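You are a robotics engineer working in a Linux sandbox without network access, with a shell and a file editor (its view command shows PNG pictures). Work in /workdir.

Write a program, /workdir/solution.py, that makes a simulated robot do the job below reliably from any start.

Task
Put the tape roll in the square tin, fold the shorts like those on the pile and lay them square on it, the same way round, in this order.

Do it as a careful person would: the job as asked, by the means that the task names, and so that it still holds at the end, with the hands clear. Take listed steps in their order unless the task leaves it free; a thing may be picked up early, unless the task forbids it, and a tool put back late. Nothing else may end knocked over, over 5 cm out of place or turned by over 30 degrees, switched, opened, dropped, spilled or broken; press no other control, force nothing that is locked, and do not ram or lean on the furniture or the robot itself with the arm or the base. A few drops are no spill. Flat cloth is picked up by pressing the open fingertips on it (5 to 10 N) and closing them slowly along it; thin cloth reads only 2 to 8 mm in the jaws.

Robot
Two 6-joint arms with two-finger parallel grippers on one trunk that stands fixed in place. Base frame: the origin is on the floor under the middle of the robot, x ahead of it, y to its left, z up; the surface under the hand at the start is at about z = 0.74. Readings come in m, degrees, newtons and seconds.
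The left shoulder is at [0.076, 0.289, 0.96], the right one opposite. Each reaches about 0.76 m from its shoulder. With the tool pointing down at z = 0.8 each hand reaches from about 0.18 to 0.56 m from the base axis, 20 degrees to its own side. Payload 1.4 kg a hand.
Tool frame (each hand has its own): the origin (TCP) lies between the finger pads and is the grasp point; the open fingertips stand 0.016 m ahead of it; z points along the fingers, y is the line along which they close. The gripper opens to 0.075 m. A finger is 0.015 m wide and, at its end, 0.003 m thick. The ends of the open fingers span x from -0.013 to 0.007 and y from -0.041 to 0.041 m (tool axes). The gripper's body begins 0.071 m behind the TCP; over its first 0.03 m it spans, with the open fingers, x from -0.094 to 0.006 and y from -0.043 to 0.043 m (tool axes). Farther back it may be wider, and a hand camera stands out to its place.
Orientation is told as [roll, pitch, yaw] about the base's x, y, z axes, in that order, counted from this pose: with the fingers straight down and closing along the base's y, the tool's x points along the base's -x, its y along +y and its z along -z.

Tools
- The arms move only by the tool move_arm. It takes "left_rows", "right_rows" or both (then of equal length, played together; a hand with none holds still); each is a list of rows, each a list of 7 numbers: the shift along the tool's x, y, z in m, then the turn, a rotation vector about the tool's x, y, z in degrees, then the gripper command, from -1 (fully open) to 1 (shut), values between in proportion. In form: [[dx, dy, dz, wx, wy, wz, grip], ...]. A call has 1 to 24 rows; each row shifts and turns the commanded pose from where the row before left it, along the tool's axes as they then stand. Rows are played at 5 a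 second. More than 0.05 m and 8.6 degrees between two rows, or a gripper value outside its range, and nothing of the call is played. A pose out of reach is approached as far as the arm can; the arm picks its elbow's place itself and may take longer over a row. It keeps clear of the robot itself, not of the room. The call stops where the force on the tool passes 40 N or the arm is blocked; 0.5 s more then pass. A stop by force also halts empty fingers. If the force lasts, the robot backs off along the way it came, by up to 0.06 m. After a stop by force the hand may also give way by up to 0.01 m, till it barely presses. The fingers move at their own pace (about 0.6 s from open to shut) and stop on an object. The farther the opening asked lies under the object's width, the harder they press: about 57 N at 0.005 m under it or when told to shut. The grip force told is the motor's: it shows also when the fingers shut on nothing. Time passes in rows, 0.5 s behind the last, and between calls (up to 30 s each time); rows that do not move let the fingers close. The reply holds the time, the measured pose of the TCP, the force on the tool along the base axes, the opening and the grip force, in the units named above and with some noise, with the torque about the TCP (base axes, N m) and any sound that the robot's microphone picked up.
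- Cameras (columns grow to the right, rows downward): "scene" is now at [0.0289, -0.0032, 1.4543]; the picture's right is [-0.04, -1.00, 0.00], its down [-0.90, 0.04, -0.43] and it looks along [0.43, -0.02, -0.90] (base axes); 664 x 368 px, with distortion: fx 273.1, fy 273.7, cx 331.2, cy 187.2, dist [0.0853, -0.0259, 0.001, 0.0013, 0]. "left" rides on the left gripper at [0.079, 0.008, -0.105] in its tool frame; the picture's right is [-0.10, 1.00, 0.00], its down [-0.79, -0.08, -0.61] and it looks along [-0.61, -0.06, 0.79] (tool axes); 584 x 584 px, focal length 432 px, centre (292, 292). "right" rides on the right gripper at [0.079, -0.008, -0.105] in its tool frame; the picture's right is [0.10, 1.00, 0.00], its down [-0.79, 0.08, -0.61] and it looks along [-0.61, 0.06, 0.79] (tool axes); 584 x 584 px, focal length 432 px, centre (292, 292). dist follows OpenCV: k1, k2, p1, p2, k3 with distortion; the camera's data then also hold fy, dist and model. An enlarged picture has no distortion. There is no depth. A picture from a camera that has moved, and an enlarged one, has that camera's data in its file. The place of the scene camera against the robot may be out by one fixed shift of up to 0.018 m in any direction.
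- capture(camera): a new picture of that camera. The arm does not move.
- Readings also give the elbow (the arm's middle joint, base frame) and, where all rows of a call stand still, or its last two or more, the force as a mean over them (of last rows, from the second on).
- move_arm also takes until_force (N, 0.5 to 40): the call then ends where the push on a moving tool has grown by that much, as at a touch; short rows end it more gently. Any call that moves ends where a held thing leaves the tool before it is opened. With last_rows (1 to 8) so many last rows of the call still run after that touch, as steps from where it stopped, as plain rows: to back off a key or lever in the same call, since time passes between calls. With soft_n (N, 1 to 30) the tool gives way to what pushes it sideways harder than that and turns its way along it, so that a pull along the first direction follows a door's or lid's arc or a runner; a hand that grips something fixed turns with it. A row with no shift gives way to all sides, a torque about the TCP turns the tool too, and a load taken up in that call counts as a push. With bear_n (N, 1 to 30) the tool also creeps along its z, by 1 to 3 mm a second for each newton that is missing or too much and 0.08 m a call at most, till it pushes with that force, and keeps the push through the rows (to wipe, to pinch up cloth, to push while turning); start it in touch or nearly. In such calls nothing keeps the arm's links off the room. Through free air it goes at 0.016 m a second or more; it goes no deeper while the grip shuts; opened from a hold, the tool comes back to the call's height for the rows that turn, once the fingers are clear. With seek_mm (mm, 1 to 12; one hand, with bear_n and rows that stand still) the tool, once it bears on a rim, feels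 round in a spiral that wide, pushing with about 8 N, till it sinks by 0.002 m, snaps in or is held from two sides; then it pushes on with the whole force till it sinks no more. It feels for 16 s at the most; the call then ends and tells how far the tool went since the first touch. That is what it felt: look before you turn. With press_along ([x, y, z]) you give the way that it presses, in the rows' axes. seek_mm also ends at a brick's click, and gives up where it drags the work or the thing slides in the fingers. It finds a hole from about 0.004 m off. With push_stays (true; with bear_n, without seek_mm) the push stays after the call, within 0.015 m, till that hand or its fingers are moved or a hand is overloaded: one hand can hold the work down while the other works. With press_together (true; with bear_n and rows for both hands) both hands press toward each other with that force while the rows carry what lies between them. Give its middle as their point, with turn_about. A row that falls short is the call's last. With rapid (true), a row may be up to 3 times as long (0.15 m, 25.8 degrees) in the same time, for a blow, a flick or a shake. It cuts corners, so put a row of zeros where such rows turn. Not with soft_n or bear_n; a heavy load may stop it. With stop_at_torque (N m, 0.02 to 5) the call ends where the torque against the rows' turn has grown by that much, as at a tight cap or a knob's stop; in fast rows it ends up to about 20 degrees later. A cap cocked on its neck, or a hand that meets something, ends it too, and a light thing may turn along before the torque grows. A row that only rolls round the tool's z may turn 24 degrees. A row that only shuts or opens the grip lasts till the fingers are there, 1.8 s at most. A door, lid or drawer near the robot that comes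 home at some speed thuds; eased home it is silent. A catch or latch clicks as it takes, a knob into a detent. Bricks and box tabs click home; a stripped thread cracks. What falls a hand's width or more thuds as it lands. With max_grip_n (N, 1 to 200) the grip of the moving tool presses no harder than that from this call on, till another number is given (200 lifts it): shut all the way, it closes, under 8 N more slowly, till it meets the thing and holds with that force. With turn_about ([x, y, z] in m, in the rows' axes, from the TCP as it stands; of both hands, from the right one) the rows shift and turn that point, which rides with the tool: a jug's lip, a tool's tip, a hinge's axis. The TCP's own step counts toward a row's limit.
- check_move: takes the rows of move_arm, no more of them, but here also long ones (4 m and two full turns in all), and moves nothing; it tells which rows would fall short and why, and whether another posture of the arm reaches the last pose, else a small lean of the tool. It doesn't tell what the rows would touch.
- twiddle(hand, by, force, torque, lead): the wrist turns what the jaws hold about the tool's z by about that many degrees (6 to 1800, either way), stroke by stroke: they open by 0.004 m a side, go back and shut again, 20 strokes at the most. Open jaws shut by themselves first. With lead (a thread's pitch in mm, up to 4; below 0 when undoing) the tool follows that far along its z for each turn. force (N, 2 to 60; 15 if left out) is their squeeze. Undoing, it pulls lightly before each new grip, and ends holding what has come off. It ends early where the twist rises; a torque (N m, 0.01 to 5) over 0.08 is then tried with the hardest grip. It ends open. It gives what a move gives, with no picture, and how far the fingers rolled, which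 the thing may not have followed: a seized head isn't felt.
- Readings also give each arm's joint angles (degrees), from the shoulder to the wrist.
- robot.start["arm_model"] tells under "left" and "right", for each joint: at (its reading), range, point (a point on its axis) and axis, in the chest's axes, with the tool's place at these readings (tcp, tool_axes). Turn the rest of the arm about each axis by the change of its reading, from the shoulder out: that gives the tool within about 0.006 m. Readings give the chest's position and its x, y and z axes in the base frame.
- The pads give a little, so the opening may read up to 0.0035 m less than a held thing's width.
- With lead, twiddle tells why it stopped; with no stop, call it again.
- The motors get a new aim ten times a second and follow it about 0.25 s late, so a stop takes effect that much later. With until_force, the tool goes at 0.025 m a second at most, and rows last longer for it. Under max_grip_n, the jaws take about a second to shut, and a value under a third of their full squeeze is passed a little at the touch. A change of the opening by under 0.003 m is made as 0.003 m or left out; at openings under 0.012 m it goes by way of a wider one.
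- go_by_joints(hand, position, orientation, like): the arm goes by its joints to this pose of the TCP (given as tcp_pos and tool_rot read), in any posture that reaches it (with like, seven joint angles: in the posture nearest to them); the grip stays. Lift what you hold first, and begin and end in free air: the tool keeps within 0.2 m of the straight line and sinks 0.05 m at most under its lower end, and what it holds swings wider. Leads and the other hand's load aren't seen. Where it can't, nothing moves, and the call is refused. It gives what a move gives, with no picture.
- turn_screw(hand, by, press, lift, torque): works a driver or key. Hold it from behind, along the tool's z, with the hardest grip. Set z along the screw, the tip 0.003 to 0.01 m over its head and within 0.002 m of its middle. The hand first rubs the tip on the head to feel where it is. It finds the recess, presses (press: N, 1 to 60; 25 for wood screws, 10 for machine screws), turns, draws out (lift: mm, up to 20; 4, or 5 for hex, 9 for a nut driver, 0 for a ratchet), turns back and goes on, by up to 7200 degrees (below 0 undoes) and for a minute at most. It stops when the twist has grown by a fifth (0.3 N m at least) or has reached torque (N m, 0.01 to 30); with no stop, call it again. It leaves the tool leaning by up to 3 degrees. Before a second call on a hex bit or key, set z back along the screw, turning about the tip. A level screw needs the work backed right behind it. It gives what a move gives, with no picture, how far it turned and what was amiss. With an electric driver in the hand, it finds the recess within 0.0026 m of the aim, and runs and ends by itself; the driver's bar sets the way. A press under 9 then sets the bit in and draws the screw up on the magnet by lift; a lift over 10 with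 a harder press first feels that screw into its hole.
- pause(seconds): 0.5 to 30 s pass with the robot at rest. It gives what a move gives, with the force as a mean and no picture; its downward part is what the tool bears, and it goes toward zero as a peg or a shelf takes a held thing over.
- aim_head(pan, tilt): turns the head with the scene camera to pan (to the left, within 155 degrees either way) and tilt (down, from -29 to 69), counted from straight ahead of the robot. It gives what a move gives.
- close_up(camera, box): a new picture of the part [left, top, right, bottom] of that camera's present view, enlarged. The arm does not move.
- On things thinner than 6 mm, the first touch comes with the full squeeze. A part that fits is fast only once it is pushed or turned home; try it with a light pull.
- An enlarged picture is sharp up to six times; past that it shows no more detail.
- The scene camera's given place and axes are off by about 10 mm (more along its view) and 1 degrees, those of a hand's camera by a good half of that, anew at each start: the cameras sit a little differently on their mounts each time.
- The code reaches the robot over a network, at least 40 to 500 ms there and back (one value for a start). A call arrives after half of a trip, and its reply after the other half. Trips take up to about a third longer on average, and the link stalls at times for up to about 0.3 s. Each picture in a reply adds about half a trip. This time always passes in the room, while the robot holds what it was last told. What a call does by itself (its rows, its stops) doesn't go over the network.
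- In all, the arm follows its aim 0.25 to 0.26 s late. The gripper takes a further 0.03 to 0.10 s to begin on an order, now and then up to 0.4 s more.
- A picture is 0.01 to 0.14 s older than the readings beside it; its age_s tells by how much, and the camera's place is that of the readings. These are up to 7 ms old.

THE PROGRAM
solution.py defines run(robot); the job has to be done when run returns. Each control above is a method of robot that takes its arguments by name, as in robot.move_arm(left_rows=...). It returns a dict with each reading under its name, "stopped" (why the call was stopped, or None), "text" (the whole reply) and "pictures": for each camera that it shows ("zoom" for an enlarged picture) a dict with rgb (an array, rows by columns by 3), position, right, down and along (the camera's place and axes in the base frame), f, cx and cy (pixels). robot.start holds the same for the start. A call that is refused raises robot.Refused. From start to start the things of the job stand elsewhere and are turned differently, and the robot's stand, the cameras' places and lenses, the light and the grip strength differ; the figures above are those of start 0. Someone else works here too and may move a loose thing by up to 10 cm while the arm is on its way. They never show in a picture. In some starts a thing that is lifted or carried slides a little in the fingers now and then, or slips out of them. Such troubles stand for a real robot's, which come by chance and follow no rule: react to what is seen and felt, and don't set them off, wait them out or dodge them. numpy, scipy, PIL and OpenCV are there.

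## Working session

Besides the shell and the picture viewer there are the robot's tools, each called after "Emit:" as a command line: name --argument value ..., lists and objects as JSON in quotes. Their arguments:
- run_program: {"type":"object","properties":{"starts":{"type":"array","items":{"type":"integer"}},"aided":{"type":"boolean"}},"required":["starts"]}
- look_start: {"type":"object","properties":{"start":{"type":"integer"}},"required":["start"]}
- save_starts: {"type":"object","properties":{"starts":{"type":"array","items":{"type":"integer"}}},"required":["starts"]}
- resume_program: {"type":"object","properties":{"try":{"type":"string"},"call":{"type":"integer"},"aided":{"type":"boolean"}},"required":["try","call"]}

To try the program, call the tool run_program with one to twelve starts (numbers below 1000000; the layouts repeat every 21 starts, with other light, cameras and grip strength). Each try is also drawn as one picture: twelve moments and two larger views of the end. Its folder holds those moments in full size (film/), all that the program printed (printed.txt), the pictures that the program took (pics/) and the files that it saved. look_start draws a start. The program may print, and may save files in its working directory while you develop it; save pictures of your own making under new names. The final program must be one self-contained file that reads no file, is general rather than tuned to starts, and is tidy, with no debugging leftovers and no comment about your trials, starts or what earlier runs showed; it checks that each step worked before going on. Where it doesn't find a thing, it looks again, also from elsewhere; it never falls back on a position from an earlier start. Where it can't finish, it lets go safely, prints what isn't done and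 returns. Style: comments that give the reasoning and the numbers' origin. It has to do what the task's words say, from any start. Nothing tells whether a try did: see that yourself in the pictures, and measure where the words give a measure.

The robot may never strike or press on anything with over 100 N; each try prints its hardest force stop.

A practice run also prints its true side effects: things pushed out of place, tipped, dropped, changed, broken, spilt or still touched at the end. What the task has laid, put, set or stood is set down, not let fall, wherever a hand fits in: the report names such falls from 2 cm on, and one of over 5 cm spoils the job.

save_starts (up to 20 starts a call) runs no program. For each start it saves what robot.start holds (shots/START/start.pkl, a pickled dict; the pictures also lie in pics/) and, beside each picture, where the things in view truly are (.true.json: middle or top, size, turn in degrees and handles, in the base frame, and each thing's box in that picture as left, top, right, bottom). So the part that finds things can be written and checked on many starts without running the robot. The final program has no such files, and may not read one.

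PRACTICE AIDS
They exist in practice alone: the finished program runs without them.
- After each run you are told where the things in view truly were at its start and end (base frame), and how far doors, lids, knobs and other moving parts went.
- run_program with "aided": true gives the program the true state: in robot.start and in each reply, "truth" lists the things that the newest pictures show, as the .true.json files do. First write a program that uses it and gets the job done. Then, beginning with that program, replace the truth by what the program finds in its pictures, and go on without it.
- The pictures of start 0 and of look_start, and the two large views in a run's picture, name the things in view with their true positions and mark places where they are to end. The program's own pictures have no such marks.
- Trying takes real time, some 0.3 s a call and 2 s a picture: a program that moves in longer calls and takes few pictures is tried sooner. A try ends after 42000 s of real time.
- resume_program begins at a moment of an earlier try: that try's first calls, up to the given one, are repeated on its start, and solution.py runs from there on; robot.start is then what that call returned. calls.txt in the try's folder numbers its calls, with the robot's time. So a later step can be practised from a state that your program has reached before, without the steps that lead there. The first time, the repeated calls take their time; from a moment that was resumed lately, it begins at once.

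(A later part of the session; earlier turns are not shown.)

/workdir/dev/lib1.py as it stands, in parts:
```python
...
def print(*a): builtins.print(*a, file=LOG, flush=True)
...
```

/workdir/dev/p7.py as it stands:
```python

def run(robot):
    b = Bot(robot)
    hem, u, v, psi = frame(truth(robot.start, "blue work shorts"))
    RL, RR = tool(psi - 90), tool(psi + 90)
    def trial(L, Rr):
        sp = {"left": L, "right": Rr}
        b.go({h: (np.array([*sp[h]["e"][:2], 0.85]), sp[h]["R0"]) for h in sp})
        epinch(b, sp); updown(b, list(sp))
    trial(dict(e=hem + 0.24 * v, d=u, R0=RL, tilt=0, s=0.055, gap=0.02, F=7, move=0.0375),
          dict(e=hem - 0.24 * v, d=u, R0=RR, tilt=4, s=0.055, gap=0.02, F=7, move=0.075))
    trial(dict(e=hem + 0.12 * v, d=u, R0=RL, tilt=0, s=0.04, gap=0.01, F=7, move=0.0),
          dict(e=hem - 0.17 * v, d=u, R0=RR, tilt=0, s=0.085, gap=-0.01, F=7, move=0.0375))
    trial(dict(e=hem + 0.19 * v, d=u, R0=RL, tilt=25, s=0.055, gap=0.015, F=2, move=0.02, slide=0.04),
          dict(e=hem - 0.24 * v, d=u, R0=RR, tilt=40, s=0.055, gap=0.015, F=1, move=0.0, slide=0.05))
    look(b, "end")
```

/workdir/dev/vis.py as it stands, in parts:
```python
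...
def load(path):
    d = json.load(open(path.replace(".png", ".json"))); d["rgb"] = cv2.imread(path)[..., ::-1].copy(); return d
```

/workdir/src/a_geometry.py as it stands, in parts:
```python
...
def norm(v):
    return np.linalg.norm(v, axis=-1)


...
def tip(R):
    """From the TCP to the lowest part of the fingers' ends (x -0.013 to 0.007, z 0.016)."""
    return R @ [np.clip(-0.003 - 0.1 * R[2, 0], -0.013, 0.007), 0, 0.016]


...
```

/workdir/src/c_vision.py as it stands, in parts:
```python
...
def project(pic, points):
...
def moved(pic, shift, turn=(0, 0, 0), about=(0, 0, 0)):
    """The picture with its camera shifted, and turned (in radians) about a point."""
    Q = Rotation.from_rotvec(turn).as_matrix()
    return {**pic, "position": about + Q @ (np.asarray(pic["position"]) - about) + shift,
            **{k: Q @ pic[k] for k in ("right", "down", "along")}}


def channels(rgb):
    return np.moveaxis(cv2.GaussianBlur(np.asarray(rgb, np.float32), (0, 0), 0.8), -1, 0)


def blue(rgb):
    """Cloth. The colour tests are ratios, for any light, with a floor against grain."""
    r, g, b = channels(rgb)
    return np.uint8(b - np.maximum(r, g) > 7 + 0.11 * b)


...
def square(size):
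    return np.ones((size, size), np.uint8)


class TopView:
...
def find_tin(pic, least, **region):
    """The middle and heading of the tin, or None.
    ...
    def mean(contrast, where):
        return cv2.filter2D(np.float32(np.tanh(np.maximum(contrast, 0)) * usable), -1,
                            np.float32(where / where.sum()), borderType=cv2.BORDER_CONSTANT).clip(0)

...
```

View /workdir/start0/pics/000_scene.png

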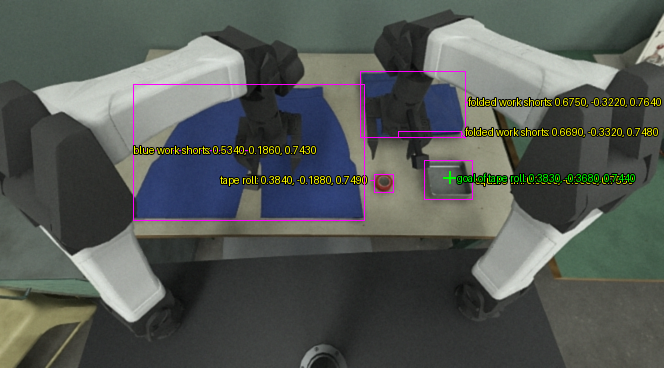

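```bash
cd /workdir && ls runs/017_start42 runs/017_start42/pics | head -120; cat runs/017_start42/log.txt; cat runs/017_start49/log.txt; cat dev/mont.py dev/piles.py dev/chain2.py
```

```text
runs/017_start42:
calls.txt
film
film.png
log.txt
pics
printed.txt
solution.py

runs/017_start42/pics:
000_left.json
000_left.png
000_right.json
000_right.png
000_scene.json
000_scene.png
005_scene.json
005_scene.png
009_left.json
009_left.png
010_right.json
010_right.png
013_right.json
013_right.png
017_right.json
017_right.png
020_scene.json
020_scene.png
024_right.json
024_right.png
033_right.json
033_right.png
035_right.json
035_right.png
042_scene.json
042_scene.png
043_scene.json
043_scene.png
047_left.json
047_left.png
050_left.json
050_left.png
054_left.json
054_left.png
067_scene.json
067_scene.png
068_zoom.json
068_zoom.png
069_scene.json
069_scene.png
073_left.json
073_left.png
074_right.json
074_right.png
079_left.json
079_left.png
080_right.json
080_right.png
083_left.json
083_left.png
084_right.json
084_right.png
101_scene.json
101_scene.png
102_zoom.json
102_zoom.png
104_zoom.json
104_zoom.png
109_zoom.json
109_zoom.png
111_zoom.json
111_zoom.png
116_zoom.json
116_zoom.png
118_zoom.json
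118_zoom.png
123_zoom.json
123_zoom.png
125_zoom.json
125_zoom.png
130_zoom.json
130_zoom.png
pile 0 0.5387 -0.1803 2.6757
variant {'tilt': 3, 'inset': 0.005, 'short': 0.015, 'F': 18, 'together': False, 'flap': 0.283, 'stop': -0.008}
  mount {'l': '(-1,6,-3)', 'r': '(0,0,0)'}
  pick True (387,-199,741) 0.0493
  place (377,-371,752) 0.0492 45.3
    locate (4,-5,1)
  sight {'l': '(-3,3)'}
    locate (10,-30,-2)
    locate (9,-31,-0)
  sight {'l': '(-8,31)'}
    stop 75.5 stopped in row 7 (left hand): the held thing left the tool; the comman
  pinch l w=2.2 d=(0,-0,1) r=[0 0 0] F=[2 1 9]
folded HL(3.1,-31.7,1.8) HR(0.4,-31.8,0.2) WR(47.8,-19.3,0.6) WL(48.5,-15.5,1.2) N(47.5,0.5,0.4) top 0.767 0.52 w (749,750)
    locate (-5,-12,1)
    locate (7,-2,-2)
  sight {'l': '(5,10)', 'r': '(-8,1)'}
    locate (-3,-24,-1)
    locate (-0,-3,0)
    locate (2,-25,-2)
    locate (1,-4,0)
  sight {'l': '(-5,24)', 'r': '(2,5)'}
  pinch r w=8.3 d=(-2,3,-2) r=[2 1 0] F=[-2 -2 18]
  pinch l w=6.2 d=(-3,-2,1) r=[-1  1  0] F=[-2  1 18]
  landed 0.090 HL(3.7,-27.9,3.3) HR(7.7,-30.3,3.4) WR(15.5,-21.7,3.6) WL(16.6,-20.0,4.8) N(20.5,-3.2,3.4) top 0.896 0.17 w (53,68)
laid P HL(3.6,-27.8,3.3) HR(7.6,-30.3,3.5) WR(15.5,-21.7,3.6) WL(16.6,-20.0,4.7) N(20.4,-3.1,3.4) top 0.841 0.22 w (52,67)
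  landed 0.090 HL(6.2,-26.4,3.3) HR(11.4,-30.1,3.5) WR(25.3,-21.8,3.9) WL(24.6,-20.0,5.1) N(27.8,-2.6,4.0) top 0.893 0.23 w (50,66)
laid W HL(6.2,-26.4,3.3) HR(11.4,-30.1,3.5) WR(25.4,-21.7,3.8) WL(24.7,-19.9,5.1) N(27.1,-2.6,5.1) top 0.821 0.3 w (50,66)
  landed 0.090 HL(7.1,-25.7,3.3) HR(12.6,-29.8,3.4) WR(28.8,-21.2,1.0) WL(28.8,-19.8,3.3) N(30.3,-1.9,2.1) top 0.89 0.26 w (50,49)
laid X HL(7.0,-25.8,3.3) HR(12.7,-29.9,3.3) WR(26.6,-21.4,3.9) WL(25.5,-19.6,5.3) N(27.7,-2.3,5.0) top 0.816 0.31 w (49,48)
  landed 0.090 HL(5.6,-26.4,9.7) HR(10.0,-30.1,5.8) WR(19.2,-22.8,3.8) WL(18.9,-20.8,5.0) N(23.5,-4.0,3.4) top 0.981 0.17 w (49,48)
laid Q HL(0.5,-27.1,3.0) HR(8.3,-29.9,3.9) WR(19.1,-22.9,3.8) WL(18.8,-20.8,5.1) N(23.4,-3.9,3.7) top 0.83 0.25 w (48,48)
end HL(0.5,-27.1,3.0) HR(8.0,-30.2,3.6) WR(19.2,-22.8,3.8) WL(18.7,-20.8,5.2) N(22.6,-3.4,4.3) top 0.808 0.29 w (745,746)
pile 7 0.5724 -0.0148 10.9577
variant {'tilt': 7, 'inset': 0.015, 'short': 0.015, 'F': 25, 'together': True, 'flap': 0.283, 'stop': -0.008}
  mount {'l': '(7,-3,-2)', 'r': '(-2,6,6)'}
  pick True (445,-110,745) 0.0486
  place (449,-113,751) 0.0483 42.8
  pick True (448,-123,745) 0.0492
  place (498,-239,748) 0.0492 73.9
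    locate (-14,10,-3)
    locate (-15,11,-3)
  sight {'l': '(16,-12)'}
    locate (-2,-19,0)
    locate (-2,-20,0)
  sight {'l': '(4,18)'}
  pinch l w=4.5 d=(1,10,3) r=[2 0 0] F=[-1  2  8]
    stop 112.2 stopped in row 4 (left hand): the held thing left the tool; the comman
folded HL(-0.0,31.7,0.7) HR(0.2,-31.8,0.4) WR(48.1,-19.8,0.5) WL(47.9,19.8,1.0) N(48.0,0.1,0.2) top 0.757 1.0 w (747,750)
    locate (-36,12,-3)
    locate None
  sight None
import sys
from PIL import Image, ImageDraw
out=sys.argv[1]; cols=int(sys.argv[2]); w=int(sys.argv[3]); fs=sys.argv[4:]
ims=[]
for f in fs:
    box=None
    if '@' in f: f,box=f.split('@'); box=tuple(map(int,box.split(',')))
    a=Image.open(f).convert('RGB')
    if box: a=a.crop(box)
    a=a.resize((w,int(a.height*w/a.width)),Image.LANCZOS)
    ImageDraw.Draw(a).text((3,3),f.split('/')[-1],fill=(255,255,0)); ims.append(a)
rows=[ims[i:i+cols] for i in range(0,len(ims),cols)]
H=sum(max(a.height for a in r) for r in rows)
im=Image.new('RGB',(w*cols,H)); y=0
for r in rows:
    for j,a in enumerate(r): im.paste(a,(j*w,y))
    y+=max(a.height for a in r)
im.save(out)
"""piles.py run idx cols : top-down views in the pile's frame from the idx-th zooms"""
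import sys, glob, json, re, numpy as np, cv2
sys.path.insert(0,'dev'); from vis import *
run=sys.argv[1]; idx=[int(i) for i in sys.argv[2].split(',')]; cols=int(sys.argv[3]); res=float(sys.argv[4]) if len(sys.argv)>4 else 0.0016
ds=sorted(glob.glob(f'runs/{run}_start*'),key=lambda d:int(d.split('start')[1])); ims=[]
for i in idx:
  for d in ds:
    zs=sorted(glob.glob(d+'/pics/*zoom.png')); pic=load(zs[i])
    l=[l for l in open(d+'/log.txt') if l.startswith('pile ')][0].replace('np.float64','')
    _,x,y,a=map(float,re.findall(r'-?\d+\.?\d*',l)[:4]); a=np.radians(a); U=np.array([np.cos(a),np.sin(a),0]); V=np.array([-U[1],U[0],0]); o=np.array([x,y,0.772])
    B,A=np.meshgrid(np.arange(0.08,-0.4,-res),np.arange(0.36,-0.07,-res)); W=o+A[...,None]*U+B[...,None]*V-pic['position']
    z=W@pic['along']; im=cv2.remap(pic['rgb'],np.float32(W@pic['right']/z*pic['f']+pic['cx']),np.float32(W@pic['down']/z*pic['f']+pic['cy']),cv2.INTER_LINEAR)
    im=np.clip(255*(im/255.)**0.8*1.35,0,255).astype(np.uint8)
    cv2.rectangle(im,(int(0.08/res),int(0.105/res)),(int(0.38/res),int(0.36/res)),(255,255,0),1)
    cv2.putText(im,d.split('start')[1],(3,14),0,0.5,(255,0,0),2); ims.append(im)
while len(ims)%cols: ims.append(np.zeros_like(ims[0]))
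cv2.imwrite('m0.png',np.vstack([np.hstack(ims[i:i+cols]) for i in range(0,len(ims),cols)])[...,::-1])
import numpy as np, cv2
l=0.0205; NW,NL=12,8
def sim(rows,h0,par,T=None,dt=0.004,lean=70,keep=False):
    """rows (B,n,2); h0 (B,); par (B,5): bending length, drag, friction, lag, bend damping"""
    rows=np.asarray(rows,float); B=len(rows); c,drag,mu,lag,bd=[par[:,i,None] for i in range(5)]
    T=T or 0.2*rows.shape[1]+0.5; pre=0.8; ts=np.arange(-pre,T,dt); C=np.concatenate([np.zeros((B,1)),np.cumsum(rows[...,0]+1j*rows[...,1],1)],1)+1j*np.asarray(h0)[:,None]
    d0=np.sin(np.radians(lean))-1j*np.cos(np.radians(lean)); hand=C[:,:1].copy()
    X=[hand+np.r_[-l*d0,0,np.cumsum(l*np.exp(1j*np.radians(-90+lean*0.55**np.arange(1,n+1))))][None] for n in (NW,NL)]; V=[0*x for x in X]
    k=9.81*c**3/l**4*dt*dt; out=[]
    for it,t in enumerate(ts):
        u=np.clip(t/0.2,0,C.shape[1]-1.001); i=int(u); hand+=(C[:,i:i+1]*(1-u+i)+C[:,i+1:i+2]*(u-i)-hand)*dt/lag
        P=[]
        for x,v in zip(X,V):
            v=(v-9.81j*dt)*(1-(drag if t>0 else 10)*dt); y=x+bd*v; f=k*(y[:,:-2]+y[:,2:]-2*y[:,1:-1]); f/=1+8*k*(1+bd/dt)
            p=x+v*dt; p[:,1:-1]+=2*f; p[:,:-2]-=f; p[:,2:]-=f; P.append(p)
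        for n in range(8):
            for p in P:
                for s in (1,2):
                    p[:,:1]=hand-l*d0; p[:,1:2]=hand
                    a,b=p[:,s:-1:2],p[:,s+1::2]; d=b-a; e=d*(1-l/abs(d))*0.75
                    if s==1: e[:,0]*=4/3
                    a+=e; b-=e
            if n==3:
                w,g=P; nrm=1j*(w[:,2:NL+2]-w[:,1:NL+1])/l; pen=np.maximum(0,((g[:,2:]-w[:,2:NL+2])*nrm.conj()).real)*nrm/2; g[:,2:]-=pen; w[:,2:NL+2]+=pen
        for j,(p,x) in enumerate(zip(P,X)):
            pen=np.maximum(0,-p.imag); p+=1j*pen-np.clip((p-x).real,-mu*pen,mu*pen); V[j]=(p-x)/dt
        X=P
        if keep and it%25==0 and t>=0: out.append([x.copy() for x in X])
    return out if keep else np.c_[X[0][:,-1].real,X[1][:,-1].real]-C[:,-1:].real
Z2=[(0,0)]*2
DATA=[(Z2+[(.1,0),(.1,0),(0,-.14),(0,-.08),(0,0)],0.295,(0.155,0.08)),(Z2+[(.1,0),(.1,0),(0,-.07),(0,-.14),(0,0)],0.295,(0.19,0.085)),(Z2+[(.14,0),(.14,0),(0,-.14),(0,-.08),(0,0)],0.295,(0.2,0.04)),
 (Z2+[(.1,0),(.06,0),(0,-.03),(0,-.14),(0,-.04)],0.30,(0.10,-0.015)),([(-.06,0),(-.06,0),(.06,0),(.06,0),(0,-.03),(0,-.14),(0,-.04)],0.30,(0.175,0.015)),([(-.07,0),(-.11,0),(.11,0),(.07,0),(0,-.03),(0,-.14),(0,-.04)],0.30,(0.21,0.025))]
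if __name__=='__main__':
    rng=np.random.default_rng(0); n=400; par=rng.uniform([0.01,0,0.5,0.02,0],[0.035,1.5,1.5,0.12,0.03],(n,5))
    r=sim(np.repeat([d[0] for d in DATA],n,0),np.repeat([d[1] for d in DATA],n),np.tile(par,(6,1))).reshape(6,n,2)
    e=np.sqrt(((r-np.array([d[2] for d in DATA])[:,None])**2).mean((0,2))); o=np.argsort(e)
    for i in o[:8]: print(e[i].round(3),par[i].round(3),r[:,i].round(2).tolist())
    np.save('/workdir/dev/par.npy',par[o[:8]])
```

```bash
cd /workdir && nproc && free -g | head -2 && A=runs/017_start42/pics B=runs/017_start49/pics && python dev/mont.py m0.png 4 380 $A/009_left.png $A/010_right.png $A/017_right.png $B/027_right.png $B/029_right.png $B/097_left.png $B/098_right.png $A/074_right.png; cat runs/017_start49/calls.txt | sed -n 20,36p | cut -c1-200
```

```text
2
               total        used        free      shared  buff/cache   available
Mem:               3           0           3           0           0           3
20 32.2 s move_arm
21 34.0 s move_arm
22 34.2 s capture
23 37.1 s move_arm
24 37.4 s capture
25 38.7 s move_arm
26 40.6 s move_arm
27 42.8 s move_arm
28 44.0 s move_arm
29 45.3 s move_arm
30 48.5 s move_arm
31 48.8 s capture
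32 53.5 s move_arm
33 54.9 s move_arm
34 55.2 s capture
35 56.5 s move_arm
36 56.7 s capture
```

View /workdir/m0.png

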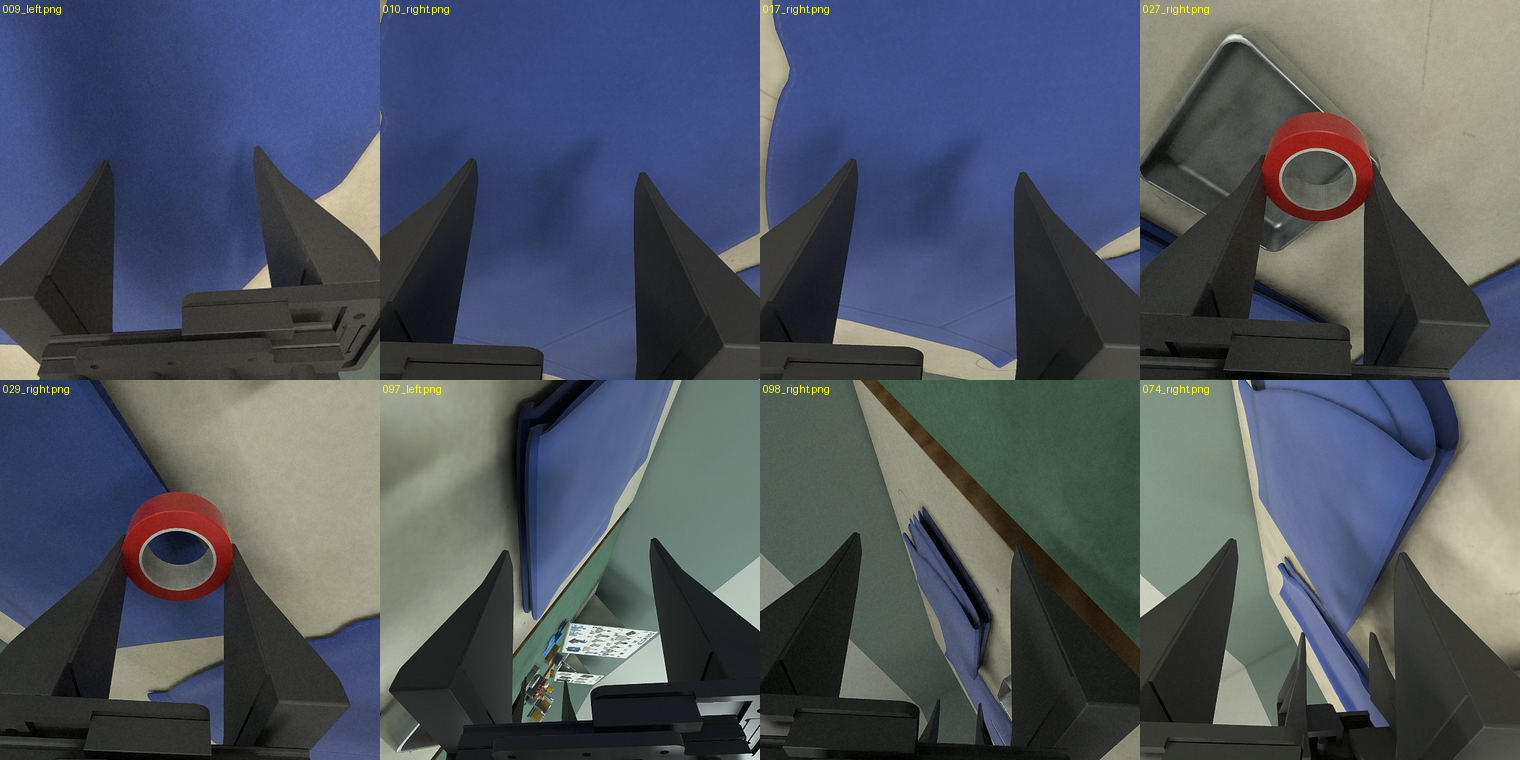

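```bash
cd /workdir && cat dev/vis.py | head -30; cat runs/017_start49/pics/027_right.json; cat > dev/u1.py <<'E'
import sys; sys.path.insert(0,'/workdir/dev')
import glob
exec(''.join(open(f).read() for f in sorted(glob.glob('/workdir/src/[a-z]_*.py'))))
from vis import load
import json
CAM={'left':([0.079,0.008,-0.105],[-0.10,1,0],[-0.79,-0.08,-0.61],[-0.61,-0.06,0.79]),'right':([0.079,-0.008,-0.105],[0.10,1,0],[-0.79,0.08,-0.61],[-0.61,0.06,0.79])}
def pose_of(pic,h):
    p,r,d,a=map(np.array,CAM[h]); A=np.column_stack([r,d,a]); U,_,Vt=np.linalg.svd(A); A=U@Vt
    R=np.column_stack([pic['right'],pic['down'],pic['along']])@A.T
    return pic['position']-R@p+tip(R),R
E
cat > /tmp/a.py <<'E'
exec(open('/workdir/dev/u1.py').read())
for f in sorted(glob.glob('runs/017_start49/pics/0[12345]*_right.png')):
    pic=load(f); p,R=pose_of(pic,'right'); print(f,p.round(3),find_tin(pic,0.2,low=p-0.2,high=p+0.2))
E
python /tmp/a.py; cat runs/017_start49/calls.txt | sed -n 1,22p; ls runs/017_start49/pics | grep png | head -30
```

```text
import numpy as np, cv2, pickle, json
def project(pic, P):
    d = np.asarray(P, float) - pic["position"]
    z = d @ np.asarray(pic["along"]); x = d @ np.asarray(pic["right"]) / z; y = d @ np.asarray(pic["down"]) / z
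    if "dist" in pic:
        k1, k2, p1, p2, k3 = pic["dist"]; r2 = np.minimum(x*x + y*y, 2.5)
        s = 1 + k1*r2 + k2*r2**2 + k3*r2**3
        x, y = x*s + 2*p1*x*y + p2*(r2 + 2*x*x), y*s + p1*(r2 + 2*y*y) + 2*p2*x*y
    return np.stack([pic["f"]*x + pic["cx"], pic.get("fy", pic["f"])*y + pic["cy"]], -1)
def top(pic, z=0.743, x=(0.05, 1.1), y=(-0.75, 0.85), res=0.0025):
    X, Y = np.meshgrid(np.arange(x[1], x[0], -res), np.arange(y[1], y[0], -res), indexing="ij")
    uv = project(pic, np.stack([X, Y, np.full_like(X, z)], -1)).astype(np.float32)
    im = cv2.remap(pic["rgb"], uv[..., 0], uv[..., 1], cv2.INTER_LINEAR)
    return im, lambda p: (int(round((y[1] - p[1]) / res)), int(round((x[1] - p[0]) / res)))
def load(path):
    d = json.load(open(path.replace(".png", ".json"))); d["rgb"] = cv2.imread(path)[..., ::-1].copy(); return d
{"position": [0.4159, -0.3024, 0.9176], "right": [-0.8706, 0.4919, 0.0084], "down": [0.3958, 0.6903, 0.6057], "along": [0.2921, 0.5307, -0.7957], "f": 432.0, "cx": 292.0, "cy": 292.0, "age_s": 0.095}runs/017_start49/pics/010_right.png [0.426 0.114 0.785] None
runs/017_start49/pics/016_right.png [ 0.417 -0.108  0.801] None
runs/017_start49/pics/018_right.png [ 0.439 -0.105  0.797] None
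runs/017_start49/pics/027_right.png [ 0.456 -0.23   0.796] (array([ 0.58967761, -0.1003082 ,  0.        ]), -35)
runs/017_start49/pics/029_right.png [ 0.577 -0.112  0.8  ] None
runs/017_start49/pics/042_right.png [ 0.419 -0.115  0.801] None
runs/017_start49/pics/044_right.png [ 0.447 -0.123  0.799] None
runs/017_start49/pics/053_right.png [ 0.457 -0.227  0.792] (array([ 0.5011646 , -0.23285663,  0.        ]), 15)
runs/017_start49/pics/055_right.png [ 0.481 -0.227  0.8  ] (array([ 0.50073864, -0.24319569,  0.        ]), 15)
runs/017_start49/pics/057_right.png [ 0.495 -0.24   0.803] (array([ 0.49930084, -0.24208795,  0.        ]), 15)
1 1.2 s pause
2 4.7 s move_arm
3 6.1 s aim_head
4 6.4 s capture
5 10.4 s move_arm
6 11.8 s move_arm
7 12.0 s capture
8 12.4 s capture
9 16.1 s move_arm
10 16.4 s capture
11 21.0 s move_arm
12 22.4 s move_arm
13 22.6 s capture
14 23.9 s move_arm
15 24.2 s capture
16 25.3 s move_arm
17 27.4 s move_arm
18 29.6 s move_arm
19 31.2 s move_arm
20 32.2 s move_arm
21 34.0 s move_arm
22 34.2 s capture
000_left.png
000_right.png
000_scene.png
005_scene.png
009_left.png
010_right.png
012_scene.png
016_right.png
018_right.png
027_right.png
029_right.png
038_scene.png
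042_right.png
044_right.png
053_right.png
055_right.png
057_right.png
065_scene.png
066_scene.png
069_left.png
073_left.png
077_left.png
080_left.png
092_scene.png
093_zoom.png
094_scene.png
097_left.png
098_right.png
```

```bash
cd /workdir && cat > /tmp/a.py <<'E'
exec(open('/workdir/dev/u1.py').read())
for f in sorted(glob.glob('runs/017_start42/pics/01*_right.png')):
    pic=load(f); point,R=pose_of(pic,'right')
    tips = np.array([point - tip(R) + R @ [0.007, y, 0.016] for y in (-0.039, 0.039)])
    bright = channels(pic["rgb"]).max(axis=0)
    cloth = cv2.medianBlur(blue(pic["rgb"]), 5)
    seen=[]
    for (x, y), outward in zip(project(pic, tips).astype(int), (-35, 35)):
        row, column = y + 150, x + outward  # well inside that finger
        shade = np.median(bright[row - 8:row + 8, column - 8:column + 8])
        dark = np.uint8(bright < 1.3 * shade + 30) & ~cloth
        labels = cv2.connectedComponents(cv2.morphologyEx(dark, cv2.MORPH_OPEN, square(7)))[1]
        rows, columns = np.nonzero(labels[y - 70:y + 60, x - 60:x + 60] == labels[row, column])
        print(x,y,shade,labels[row,column],len(rows),rows.min())
        seen.append([x - 60 + columns[rows < rows.min() + 4].mean(), y - 71 + rows.min()])
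    fit = least_squares(lambda d: (project(moved(pic, R @ d), tips) - seen).ravel(), np.zeros(3), x_scale=0.01)
    print(seen,fit.x,fit.fun)
E
python /tmp/a.py; cat dev/calib.py | head -40
```

```text
173 230 94.33424 0 14347 0
412 250 35.85225 2 1254 87
[[np.float64(172.5), np.int64(159)], [np.float64(404.15384615384613), np.int64(266)]] [-0.00716658  0.00213126 -0.00576789] [ -3.80653411  41.91255881   3.9366451  -43.34517031]
172 230 85.881584 0 14320 0
412 251 41.55274 2 1304 86
[[np.float64(171.5), np.int64(159)], [np.float64(404.3658536585366), np.int64(266)]] [-0.00749403  0.00226261 -0.00515391] [ -3.80226265  41.85373432   3.93260694 -43.28851047]
172 230 92.57733 0 14333 0
412 251 40.85139 2 1292 86
[[np.float64(171.5), np.int64(159)], [np.float64(404.15384615384613), np.int64(266)]] [-0.00743755  0.00230236 -0.00527271] [ -3.80170979  41.86847884   3.93205622 -43.30399167]
"""scene camera corrected with the true corners of the shorts and the tape (development only)"""
from scipy.optimize import least_squares
def shifted(pic, x, about=None):
    Q = Rot.from_rotvec(x[3:]).as_matrix(); q = dict(pic); about = np.array(pic["position"] if about is None else about)
    q["position"] = about + Q @ (np.array(pic["position"]) - about) + x[:3]
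    for k in ("right", "down", "along"): q[k] = Q @ pic[k]
    return q
def true_cam(pic, T):
    C = np.array([t for t in T if t["name"] == "blue work shorts"][0]["own_corners"]); hem, u, v, psi = frame({"own_corners": C})
    plan = Plan(pic, 0.746); o = plan.outlines(blue(plan.rgb))[0][1]
    seen = np.array([at(o[np.argmax(o @ d)] + 0.001 * d, 0.746) for d in (v - u, -v - u, 1.3 * u - v, 1.3 * u + v)])
    use = seen[:, 0] > 0.2; px = list(project(pic, seen[use])); W = list(C[use])
    px.append(project(pic, at(find_tape(pic), 0.75))); W.append([t for t in T if t["name"] == "tape roll"][0]["centre"])
    f = lambda x: np.r_[(project(shifted(pic, x), W) - px).ravel() / 0.6, x[:3] / 0.015, x[3:] / 0.02]
    r = least_squares(f, np.zeros(6)); return shifted(pic, r.x), r
```

```bash
cd /workdir && cat > dev/opt.py <<'E'
import sys, numpy as np, time
sys.path.insert(0,'/workdir/dev'); from chain2 import *
par=np.load('/workdir/dev/par.npy'); print(par.round(3))
n=int(sys.argv[1]); rng=np.random.default_rng(int(sys.argv[2])); k=float(sys.argv[3])
def bend(x): return 2*np.degrees(np.arccos(np.clip((0.5+k*x)/0.516,0,1)))
def decode(P):
    # P (B,n+1,2) waypoints; walk backwards keeping limits
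    P=P.copy(); P[...,0]=np.clip(P[...,0],-0.24,0); P[...,1]=np.clip(P[...,1],0.045,0.36); P[:,-1,0]=np.clip(P[:,-1,0],-0.05,0); P[:,0,1]=np.clip(P[:,0,1],0.29,0.36)
    pen=np.zeros(len(P))
    for i in range(n):
        d=P[:,i+1]-P[:,i]; L=np.linalg.norm(d,axis=1,keepdims=True); d*=np.minimum(1,0.146/np.maximum(L,1e-6)); P[:,i+1]=P[:,i]+d
        hi=np.maximum(P[:,i,0],P[:,i+1,0]); pen+=0.01*np.maximum(0,bend(hi-abs(d[:,0])/2)-bend(hi)-22)
    return P,pen
B=120; mu=np.c_[np.r_[np.full(n-2,-0.1),0,0,0],np.r_[np.full(n-1,0.3),0.18,0.06]]; sd=np.full((n+1,2),0.07); sd[:,1]=0.04
J=[0,1,2,3]
for it in range(22):
    t=time.time(); P,pen=decode(mu+sd*rng.normal(size=(B,n+1,2))); rows=np.diff(P,axis=1)
    r=sim(np.repeat(rows,len(J),0),np.repeat(P[:,0,1],len(J)),np.tile(par[J],(B,1))).reshape(B,len(J),2)+P[:,-1,0][:,None,None]
    s=(r-[0.246,0.164]); s=(0.7*s.min(2)+0.3*s.mean(2)).mean(1)-pen; o=np.argsort(-s)[:14]
    mu=P[o].mean(0); sd=0.6*P[o].std(0)+0.45*sd
    if it%3==0: print(it,round(time.time()-t),s[o[0]].round(3),r[o[0]].mean(0).round(3),(P[o[0]]*100).round().astype(int).tolist(),flush=True)
E
(timeout 560 python dev/opt.py 4 0 0.8 > /tmp/o1.txt &) ; timeout 560 python dev/opt.py 6 0 0.8 > /tmp/o2.txt; cat /tmp/o1.txt; tail -8 /tmp/o2.txt
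```

```text
[[0.024 1.181 0.57  0.052 0.011]
 [0.025 1.184 0.687 0.052 0.011]
 [0.029 0.77  0.522 0.042 0.006]
 [0.033 0.898 0.598 0.075 0.019]
 [0.031 1.146 0.743 0.022 0.02 ]
 [0.033 1.061 0.86  0.039 0.021]
 [0.032 0.875 0.54  0.091 0.017]
 [0.033 0.633 0.611 0.062 0.012]]
0 1 -0.125 [0.13  0.037] [[-22, 35], [-11, 26], [-4, 27], [-5, 13], [0, 4]]
3 1 -0.109 [0.173 0.071] [[-24, 32], [-9, 30], [0, 29], [0, 15], [-1, 7]]
6 1 -0.082 [0.179 0.08 ] [[-24, 31], [-10, 27], [-1, 29], [0, 14], [-1, 5]]
9 1 -0.083 [0.173 0.079] [[-24, 34], [-11, 27], [-1, 29], [0, 14], [-2, 6]]
12 1 -0.078 [0.18  0.084] [[-24, 31], [-11, 25], [-1, 28], [0, 14], [-1, 5]]
15 1 -0.076 [0.179 0.086] [[-24, 33], [-11, 25], [-1, 28], [0, 14], [0, 5]]
18 1 -0.074 [0.181 0.088] [[-24, 32], [-11, 25], [-1, 28], [0, 13], [0, 4]]
21 1 -0.074 [0.183 0.088] [[-24, 31], [-11, 25], [-1, 28], [0, 13], [0, 4]]
0 1 -0.11 [0.161 0.06 ] [[-10, 30], [-18, 29], [-17, 26], [-11, 24], [-1, 35], [0, 20], [-2, 6]]
3 1 -0.093 [0.165 0.069] [[-8, 34], [-14, 26], [-24, 25], [-11, 27], [-3, 23], [0, 25], [0, 10]]
6 1 -0.084 [0.172 0.078] [[-5, 30], [-18, 27], [-23, 34], [-15, 31], [-4, 28], [0, 19], [0, 8]]
9 1 -0.066 [0.194 0.1  ] [[-5, 31], [-10, 30], [-22, 34], [-14, 30], [-2, 21], [0, 21], [-1, 7]]
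12 1 -0.062 [0.196 0.1  ] [[-3, 32], [-9, 30], [-23, 35], [-14, 33], [-4, 26], [0, 22], [0, 7]]
15 1 -0.056 [0.197 0.107] [[-3, 32], [-10, 33], [-22, 26], [-17, 35], [-6, 25], [0, 22], [0, 7]]
18 1 -0.057 [0.192 0.107] [[-4, 31], [-10, 29], [-24, 27], [-17, 36], [-7, 25], [0, 22], [0, 7]]
21 1 -0.056 [0.193 0.107] [[-3, 32], [-10, 30], [-23, 24], [-16, 35], [-6, 25], [0, 22], [0, 7]]
```

```bash
cd /workdir && sed -i 's/B=120/B=400/; s/range(22)/range(60)/; s/\[:14\]/[:30]/; s/it%3==0/it%20==19/' dev/opt.py && (for n in 4 5 7; do for s in 0 1; do python dev/opt.py $n $s 0.8 | tail -1; done; done > /tmp/o1.txt &) ; python dev/piles.py 014 -1 4 0.0013; for s in 8 9 10 16 18; do tail -3 runs/014_start$s/log.txt; done
```

```text
[67.8] laid l p=[0.606 0.012 0.795] err=[ 4.  2. -5.] rerr=[ 0. -1. -0.] F=[ 5. -2. -2.] w=7.2 
[67.8] laid r p=[ 0.656 -0.218  0.798] err=[-1. 10. -1.] rerr=[-0. -1.  1.] F=[ 0.  1. -0.] w=4.0 
end HL(19.2,-29.4,3.2) HR(21.6,-30.1,2.1) WR(19.5,-17.0,3.3) WL(27.1,-18.6,4.0) N(26.4,-0.1,4.1) top 0.81 0.31
[67.5] laid r p=[ 0.416 -0.471  0.801] err=[6. 7. 2.] rerr=[ 0. -1.  2.] F=[ 3.  1. -3.] w=5.7 
NOTE None [('left hand out of reach, approached as far as the arm can', "row 1 (row 1: the arm can't take that pose from this posture; short by 0.0 m and 3.0 degrees)")]
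end HL(18.4,-31.3,2.7) HR(21.1,-32.3,2.0) WR(29.1,-21.5,1.3) WL(29.1,-19.6,3.8) N(30.7,-2.1,2.9) top 0.804 0.32
[72.8] laid r p=[ 0.511 -0.365  0.813] err=[ 2.  1. 13.] rerr=[ 0. -0.  2.] F=[ 5.  2. -4.] w=5.0 
NOTE None [('left hand out of reach, approached as far as the arm can', "row 1 (row 1: the arm can't take that pose from this posture; short by 0.0 m and 4.0 degrees)")]
end HL(18.3,-27.2,3.3) HR(20.0,-32.6,1.8) WR(27.4,-22.1,1.0) WL(26.8,-20.0,6.3) N(28.7,-5.6,3.5) top 0.806 0.32
[69.9] laid l p=[ 0.428 -0.189  0.8  ] err=[ 2. -5.  0.] rerr=[-1. -0. -1.] F=[ 3. -6. -2.] w=7.4 
[69.9] laid r p=[ 0.42  -0.401  0.799] err=[5. 6. 0.] rerr=[ 1. -0.  1.] F=[ 1.  2. -5.] w=6.9 
end HL(17.4,-30.2,3.3) HR(19.8,-32.0,3.5) WR(22.5,-16.8,3.4) WL(28.4,-18.3,5.9) N(28.0,0.0,4.7) top 0.807 0.32
[65.7] laid l p=[ 0.502 -0.181  0.812] err=[ 7. -7. 12.] rerr=[-3. -3. -1.] F=[ 7. -9. -2.] w=4.7 
[65.7] laid r p=[ 0.521 -0.379  0.837] err=[-4. 16. 38.] rerr=[2. 1. 1.] F=[ 3.  1. -3.] w=4.0 
end HL(12.5,-23.1,3.3) HR(19.0,-29.3,3.2) WR(29.5,-20.2,2.0) WL(27.6,-15.8,5.7) N(29.2,-0.9,3.2) top 0.815 0.33
```

View /workdir/m0.png

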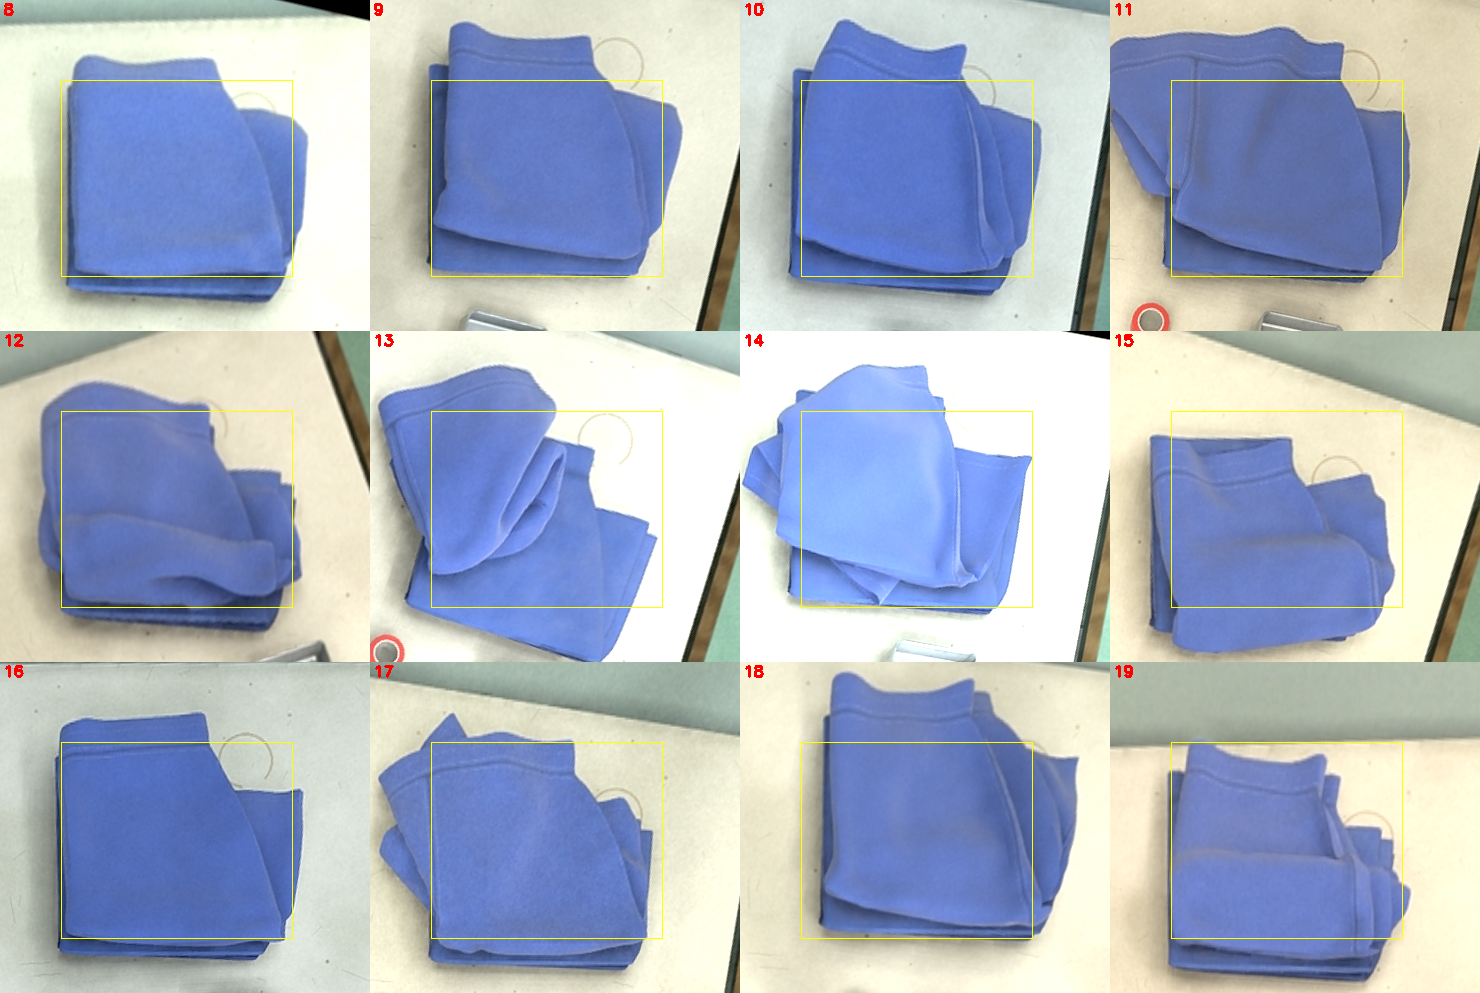

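```bash
cd /workdir && for n in 6 8; do for s in 0 ; do timeout 280 python dev/opt.py $n $s 0.8 | tail -1; done; done; cat /tmp/o1.txt
```

```text
59 3 -0.053 [0.194 0.111] [[0, 29], [-6, 29], [-20, 24], [-17, 36], [-8, 24], [0, 22], [0, 7]]
59 3 -0.05 [0.196 0.114] [[-24, 29], [-14, 19], [-5, 31], [-7, 32], [-22, 31], [-19, 36], [-10, 25], [-1, 22], [0, 7]]
59 2 -0.07 [0.185 0.092] [[-24, 29], [-11, 23], [-1, 27], [0, 12], [0, 4]]
59 2 -0.07 [0.186 0.092] [[-24, 29], [-11, 23], [-1, 27], [0, 12], [0, 5]]
```

```bash
cd /workdir && cat /tmp/o1.txt; sed -i 's/cv2.rectangle(im,.*/cv2.polylines(im,[np.int32([((0.08-v)\/res,(0.36-u)\/res) for u,v in [(-0.004,0.006),(0.268,0.006),(0.268,-0.19),(0.205,-0.22),(0.205,-0.311),(-0.004,-0.28)]])],True,(255,255,0),1)/' dev/piles.py && mkdir -p /tmp/old && mv runs/017_start49 /tmp/old/ && python dev/piles.py 017 2,4,6,8,9 5 0.0016; mv /tmp/old/017_start49 runs/; python dev/tops.py 017 0 2 0.35 0.4 0.0016; cat dev/tops.py; grep -n "waist" dev/p7.py dev/p6.py | head
```

```text
59 2 -0.07 [0.185 0.092] [[-24, 29], [-11, 23], [-1, 27], [0, 12], [0, 4]]
59 2 -0.07 [0.186 0.092] [[-24, 29], [-11, 23], [-1, 27], [0, 12], [0, 5]]
"""tops.py run idx [cols] : top-down views round the shorts from the idx-th zoom of each start of a run"""
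import sys, glob, json, re, numpy as np, cv2
sys.path.insert(0,'dev'); from vis import *
run=sys.argv[1]; idx=[int(i) for i in sys.argv[2].split(',')]; cols=int(sys.argv[3]); hx=float(sys.argv[4]); hy=float(sys.argv[5]); res=float(sys.argv[6]) if len(sys.argv)>6 else 0.0016
ds=sorted(glob.glob(f'runs/{run}_start*'),key=lambda d:int(d.split('start')[1]))
ims=[]
for i in idx:
  for d in ds:
    zs=sorted(glob.glob(d+'/pics/*zoom.png'))
    H,W=int(2*hx/res),int(2*hy/res)
    if not -len(zs)<=i<len(zs): ims.append(np.zeros((H,W,3),np.uint8)); continue
    pic=load(zs[i]); im,_=top(pic,z=0.755,x=(0.1,0.9),y=(-0.12,0.6),res=0.005); f=im.astype(int)
    m=(f[...,2]>f[...,1]+25).astype(np.uint8); m=cv2.erode(m,np.ones((5,5))); n,lab,st,ce=cv2.connectedComponentsWithStats(m); k=1+np.argmax(st[1:,4])
    cx=0.9-(st[k,1]+st[k,3]/2)*0.005; cy=0.6-(st[k,0]+st[k,2]/2)*0.005
    im,_=top(pic,z=0.755,x=(cx-hx,cx+hx),y=(cy-hy,cy+hy),res=res); im=cv2.resize(im,(W,H))
    im=np.clip(255*(im/255.)**0.8*1.35,0,255).astype(np.uint8)
    cv2.putText(im,d.split('start')[1],(3,14),0,0.5,(255,0,0),2); ims.append(im)
while len(ims)%cols: ims.append(np.zeros_like(ims[0]))
cv2.imwrite('m0.png',np.vstack([np.hstack(ims[i:i+cols]) for i in range(0,len(ims),cols)])[...,::-1])
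```

```bash
cd /workdir && cp m0.png m1.png; mv runs/017_start49 /tmp/old/ && python dev/piles.py 017 2,4,6,8,9 5 0.0016; mv /tmp/old/017_start49 runs/; python dev/mont.py z.png 1 1400 m0.png m1.png; cat dev/p7.py | head -60; ps aux | grep opt.py | head -3
```

```text
def run(robot):
    b = Bot(robot)
    hem, u, v, psi = frame(truth(robot.start, "blue work shorts"))
    RL, RR = tool(psi - 90), tool(psi + 90)
    def trial(L, Rr):
        sp = {"left": L, "right": Rr}
        b.go({h: (np.array([*sp[h]["e"][:2], 0.85]), sp[h]["R0"]) for h in sp})
        epinch(b, sp); updown(b, list(sp))
    trial(dict(e=hem + 0.24 * v, d=u, R0=RL, tilt=0, s=0.055, gap=0.02, F=7, move=0.0375),
          dict(e=hem - 0.24 * v, d=u, R0=RR, tilt=4, s=0.055, gap=0.02, F=7, move=0.075))
    trial(dict(e=hem + 0.12 * v, d=u, R0=RL, tilt=0, s=0.04, gap=0.01, F=7, move=0.0),
          dict(e=hem - 0.17 * v, d=u, R0=RR, tilt=0, s=0.085, gap=-0.01, F=7, move=0.0375))
    trial(dict(e=hem + 0.19 * v, d=u, R0=RL, tilt=25, s=0.055, gap=0.015, F=2, move=0.02, slide=0.04),
          dict(e=hem - 0.24 * v, d=u, R0=RR, tilt=40, s=0.055, gap=0.015, F=1, move=0.0, slide=0.05))
    look(b, "end")
agent     3992  0.0  0.0   4320  2624 ?        S    22:41   0:00 grep opt.py
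```

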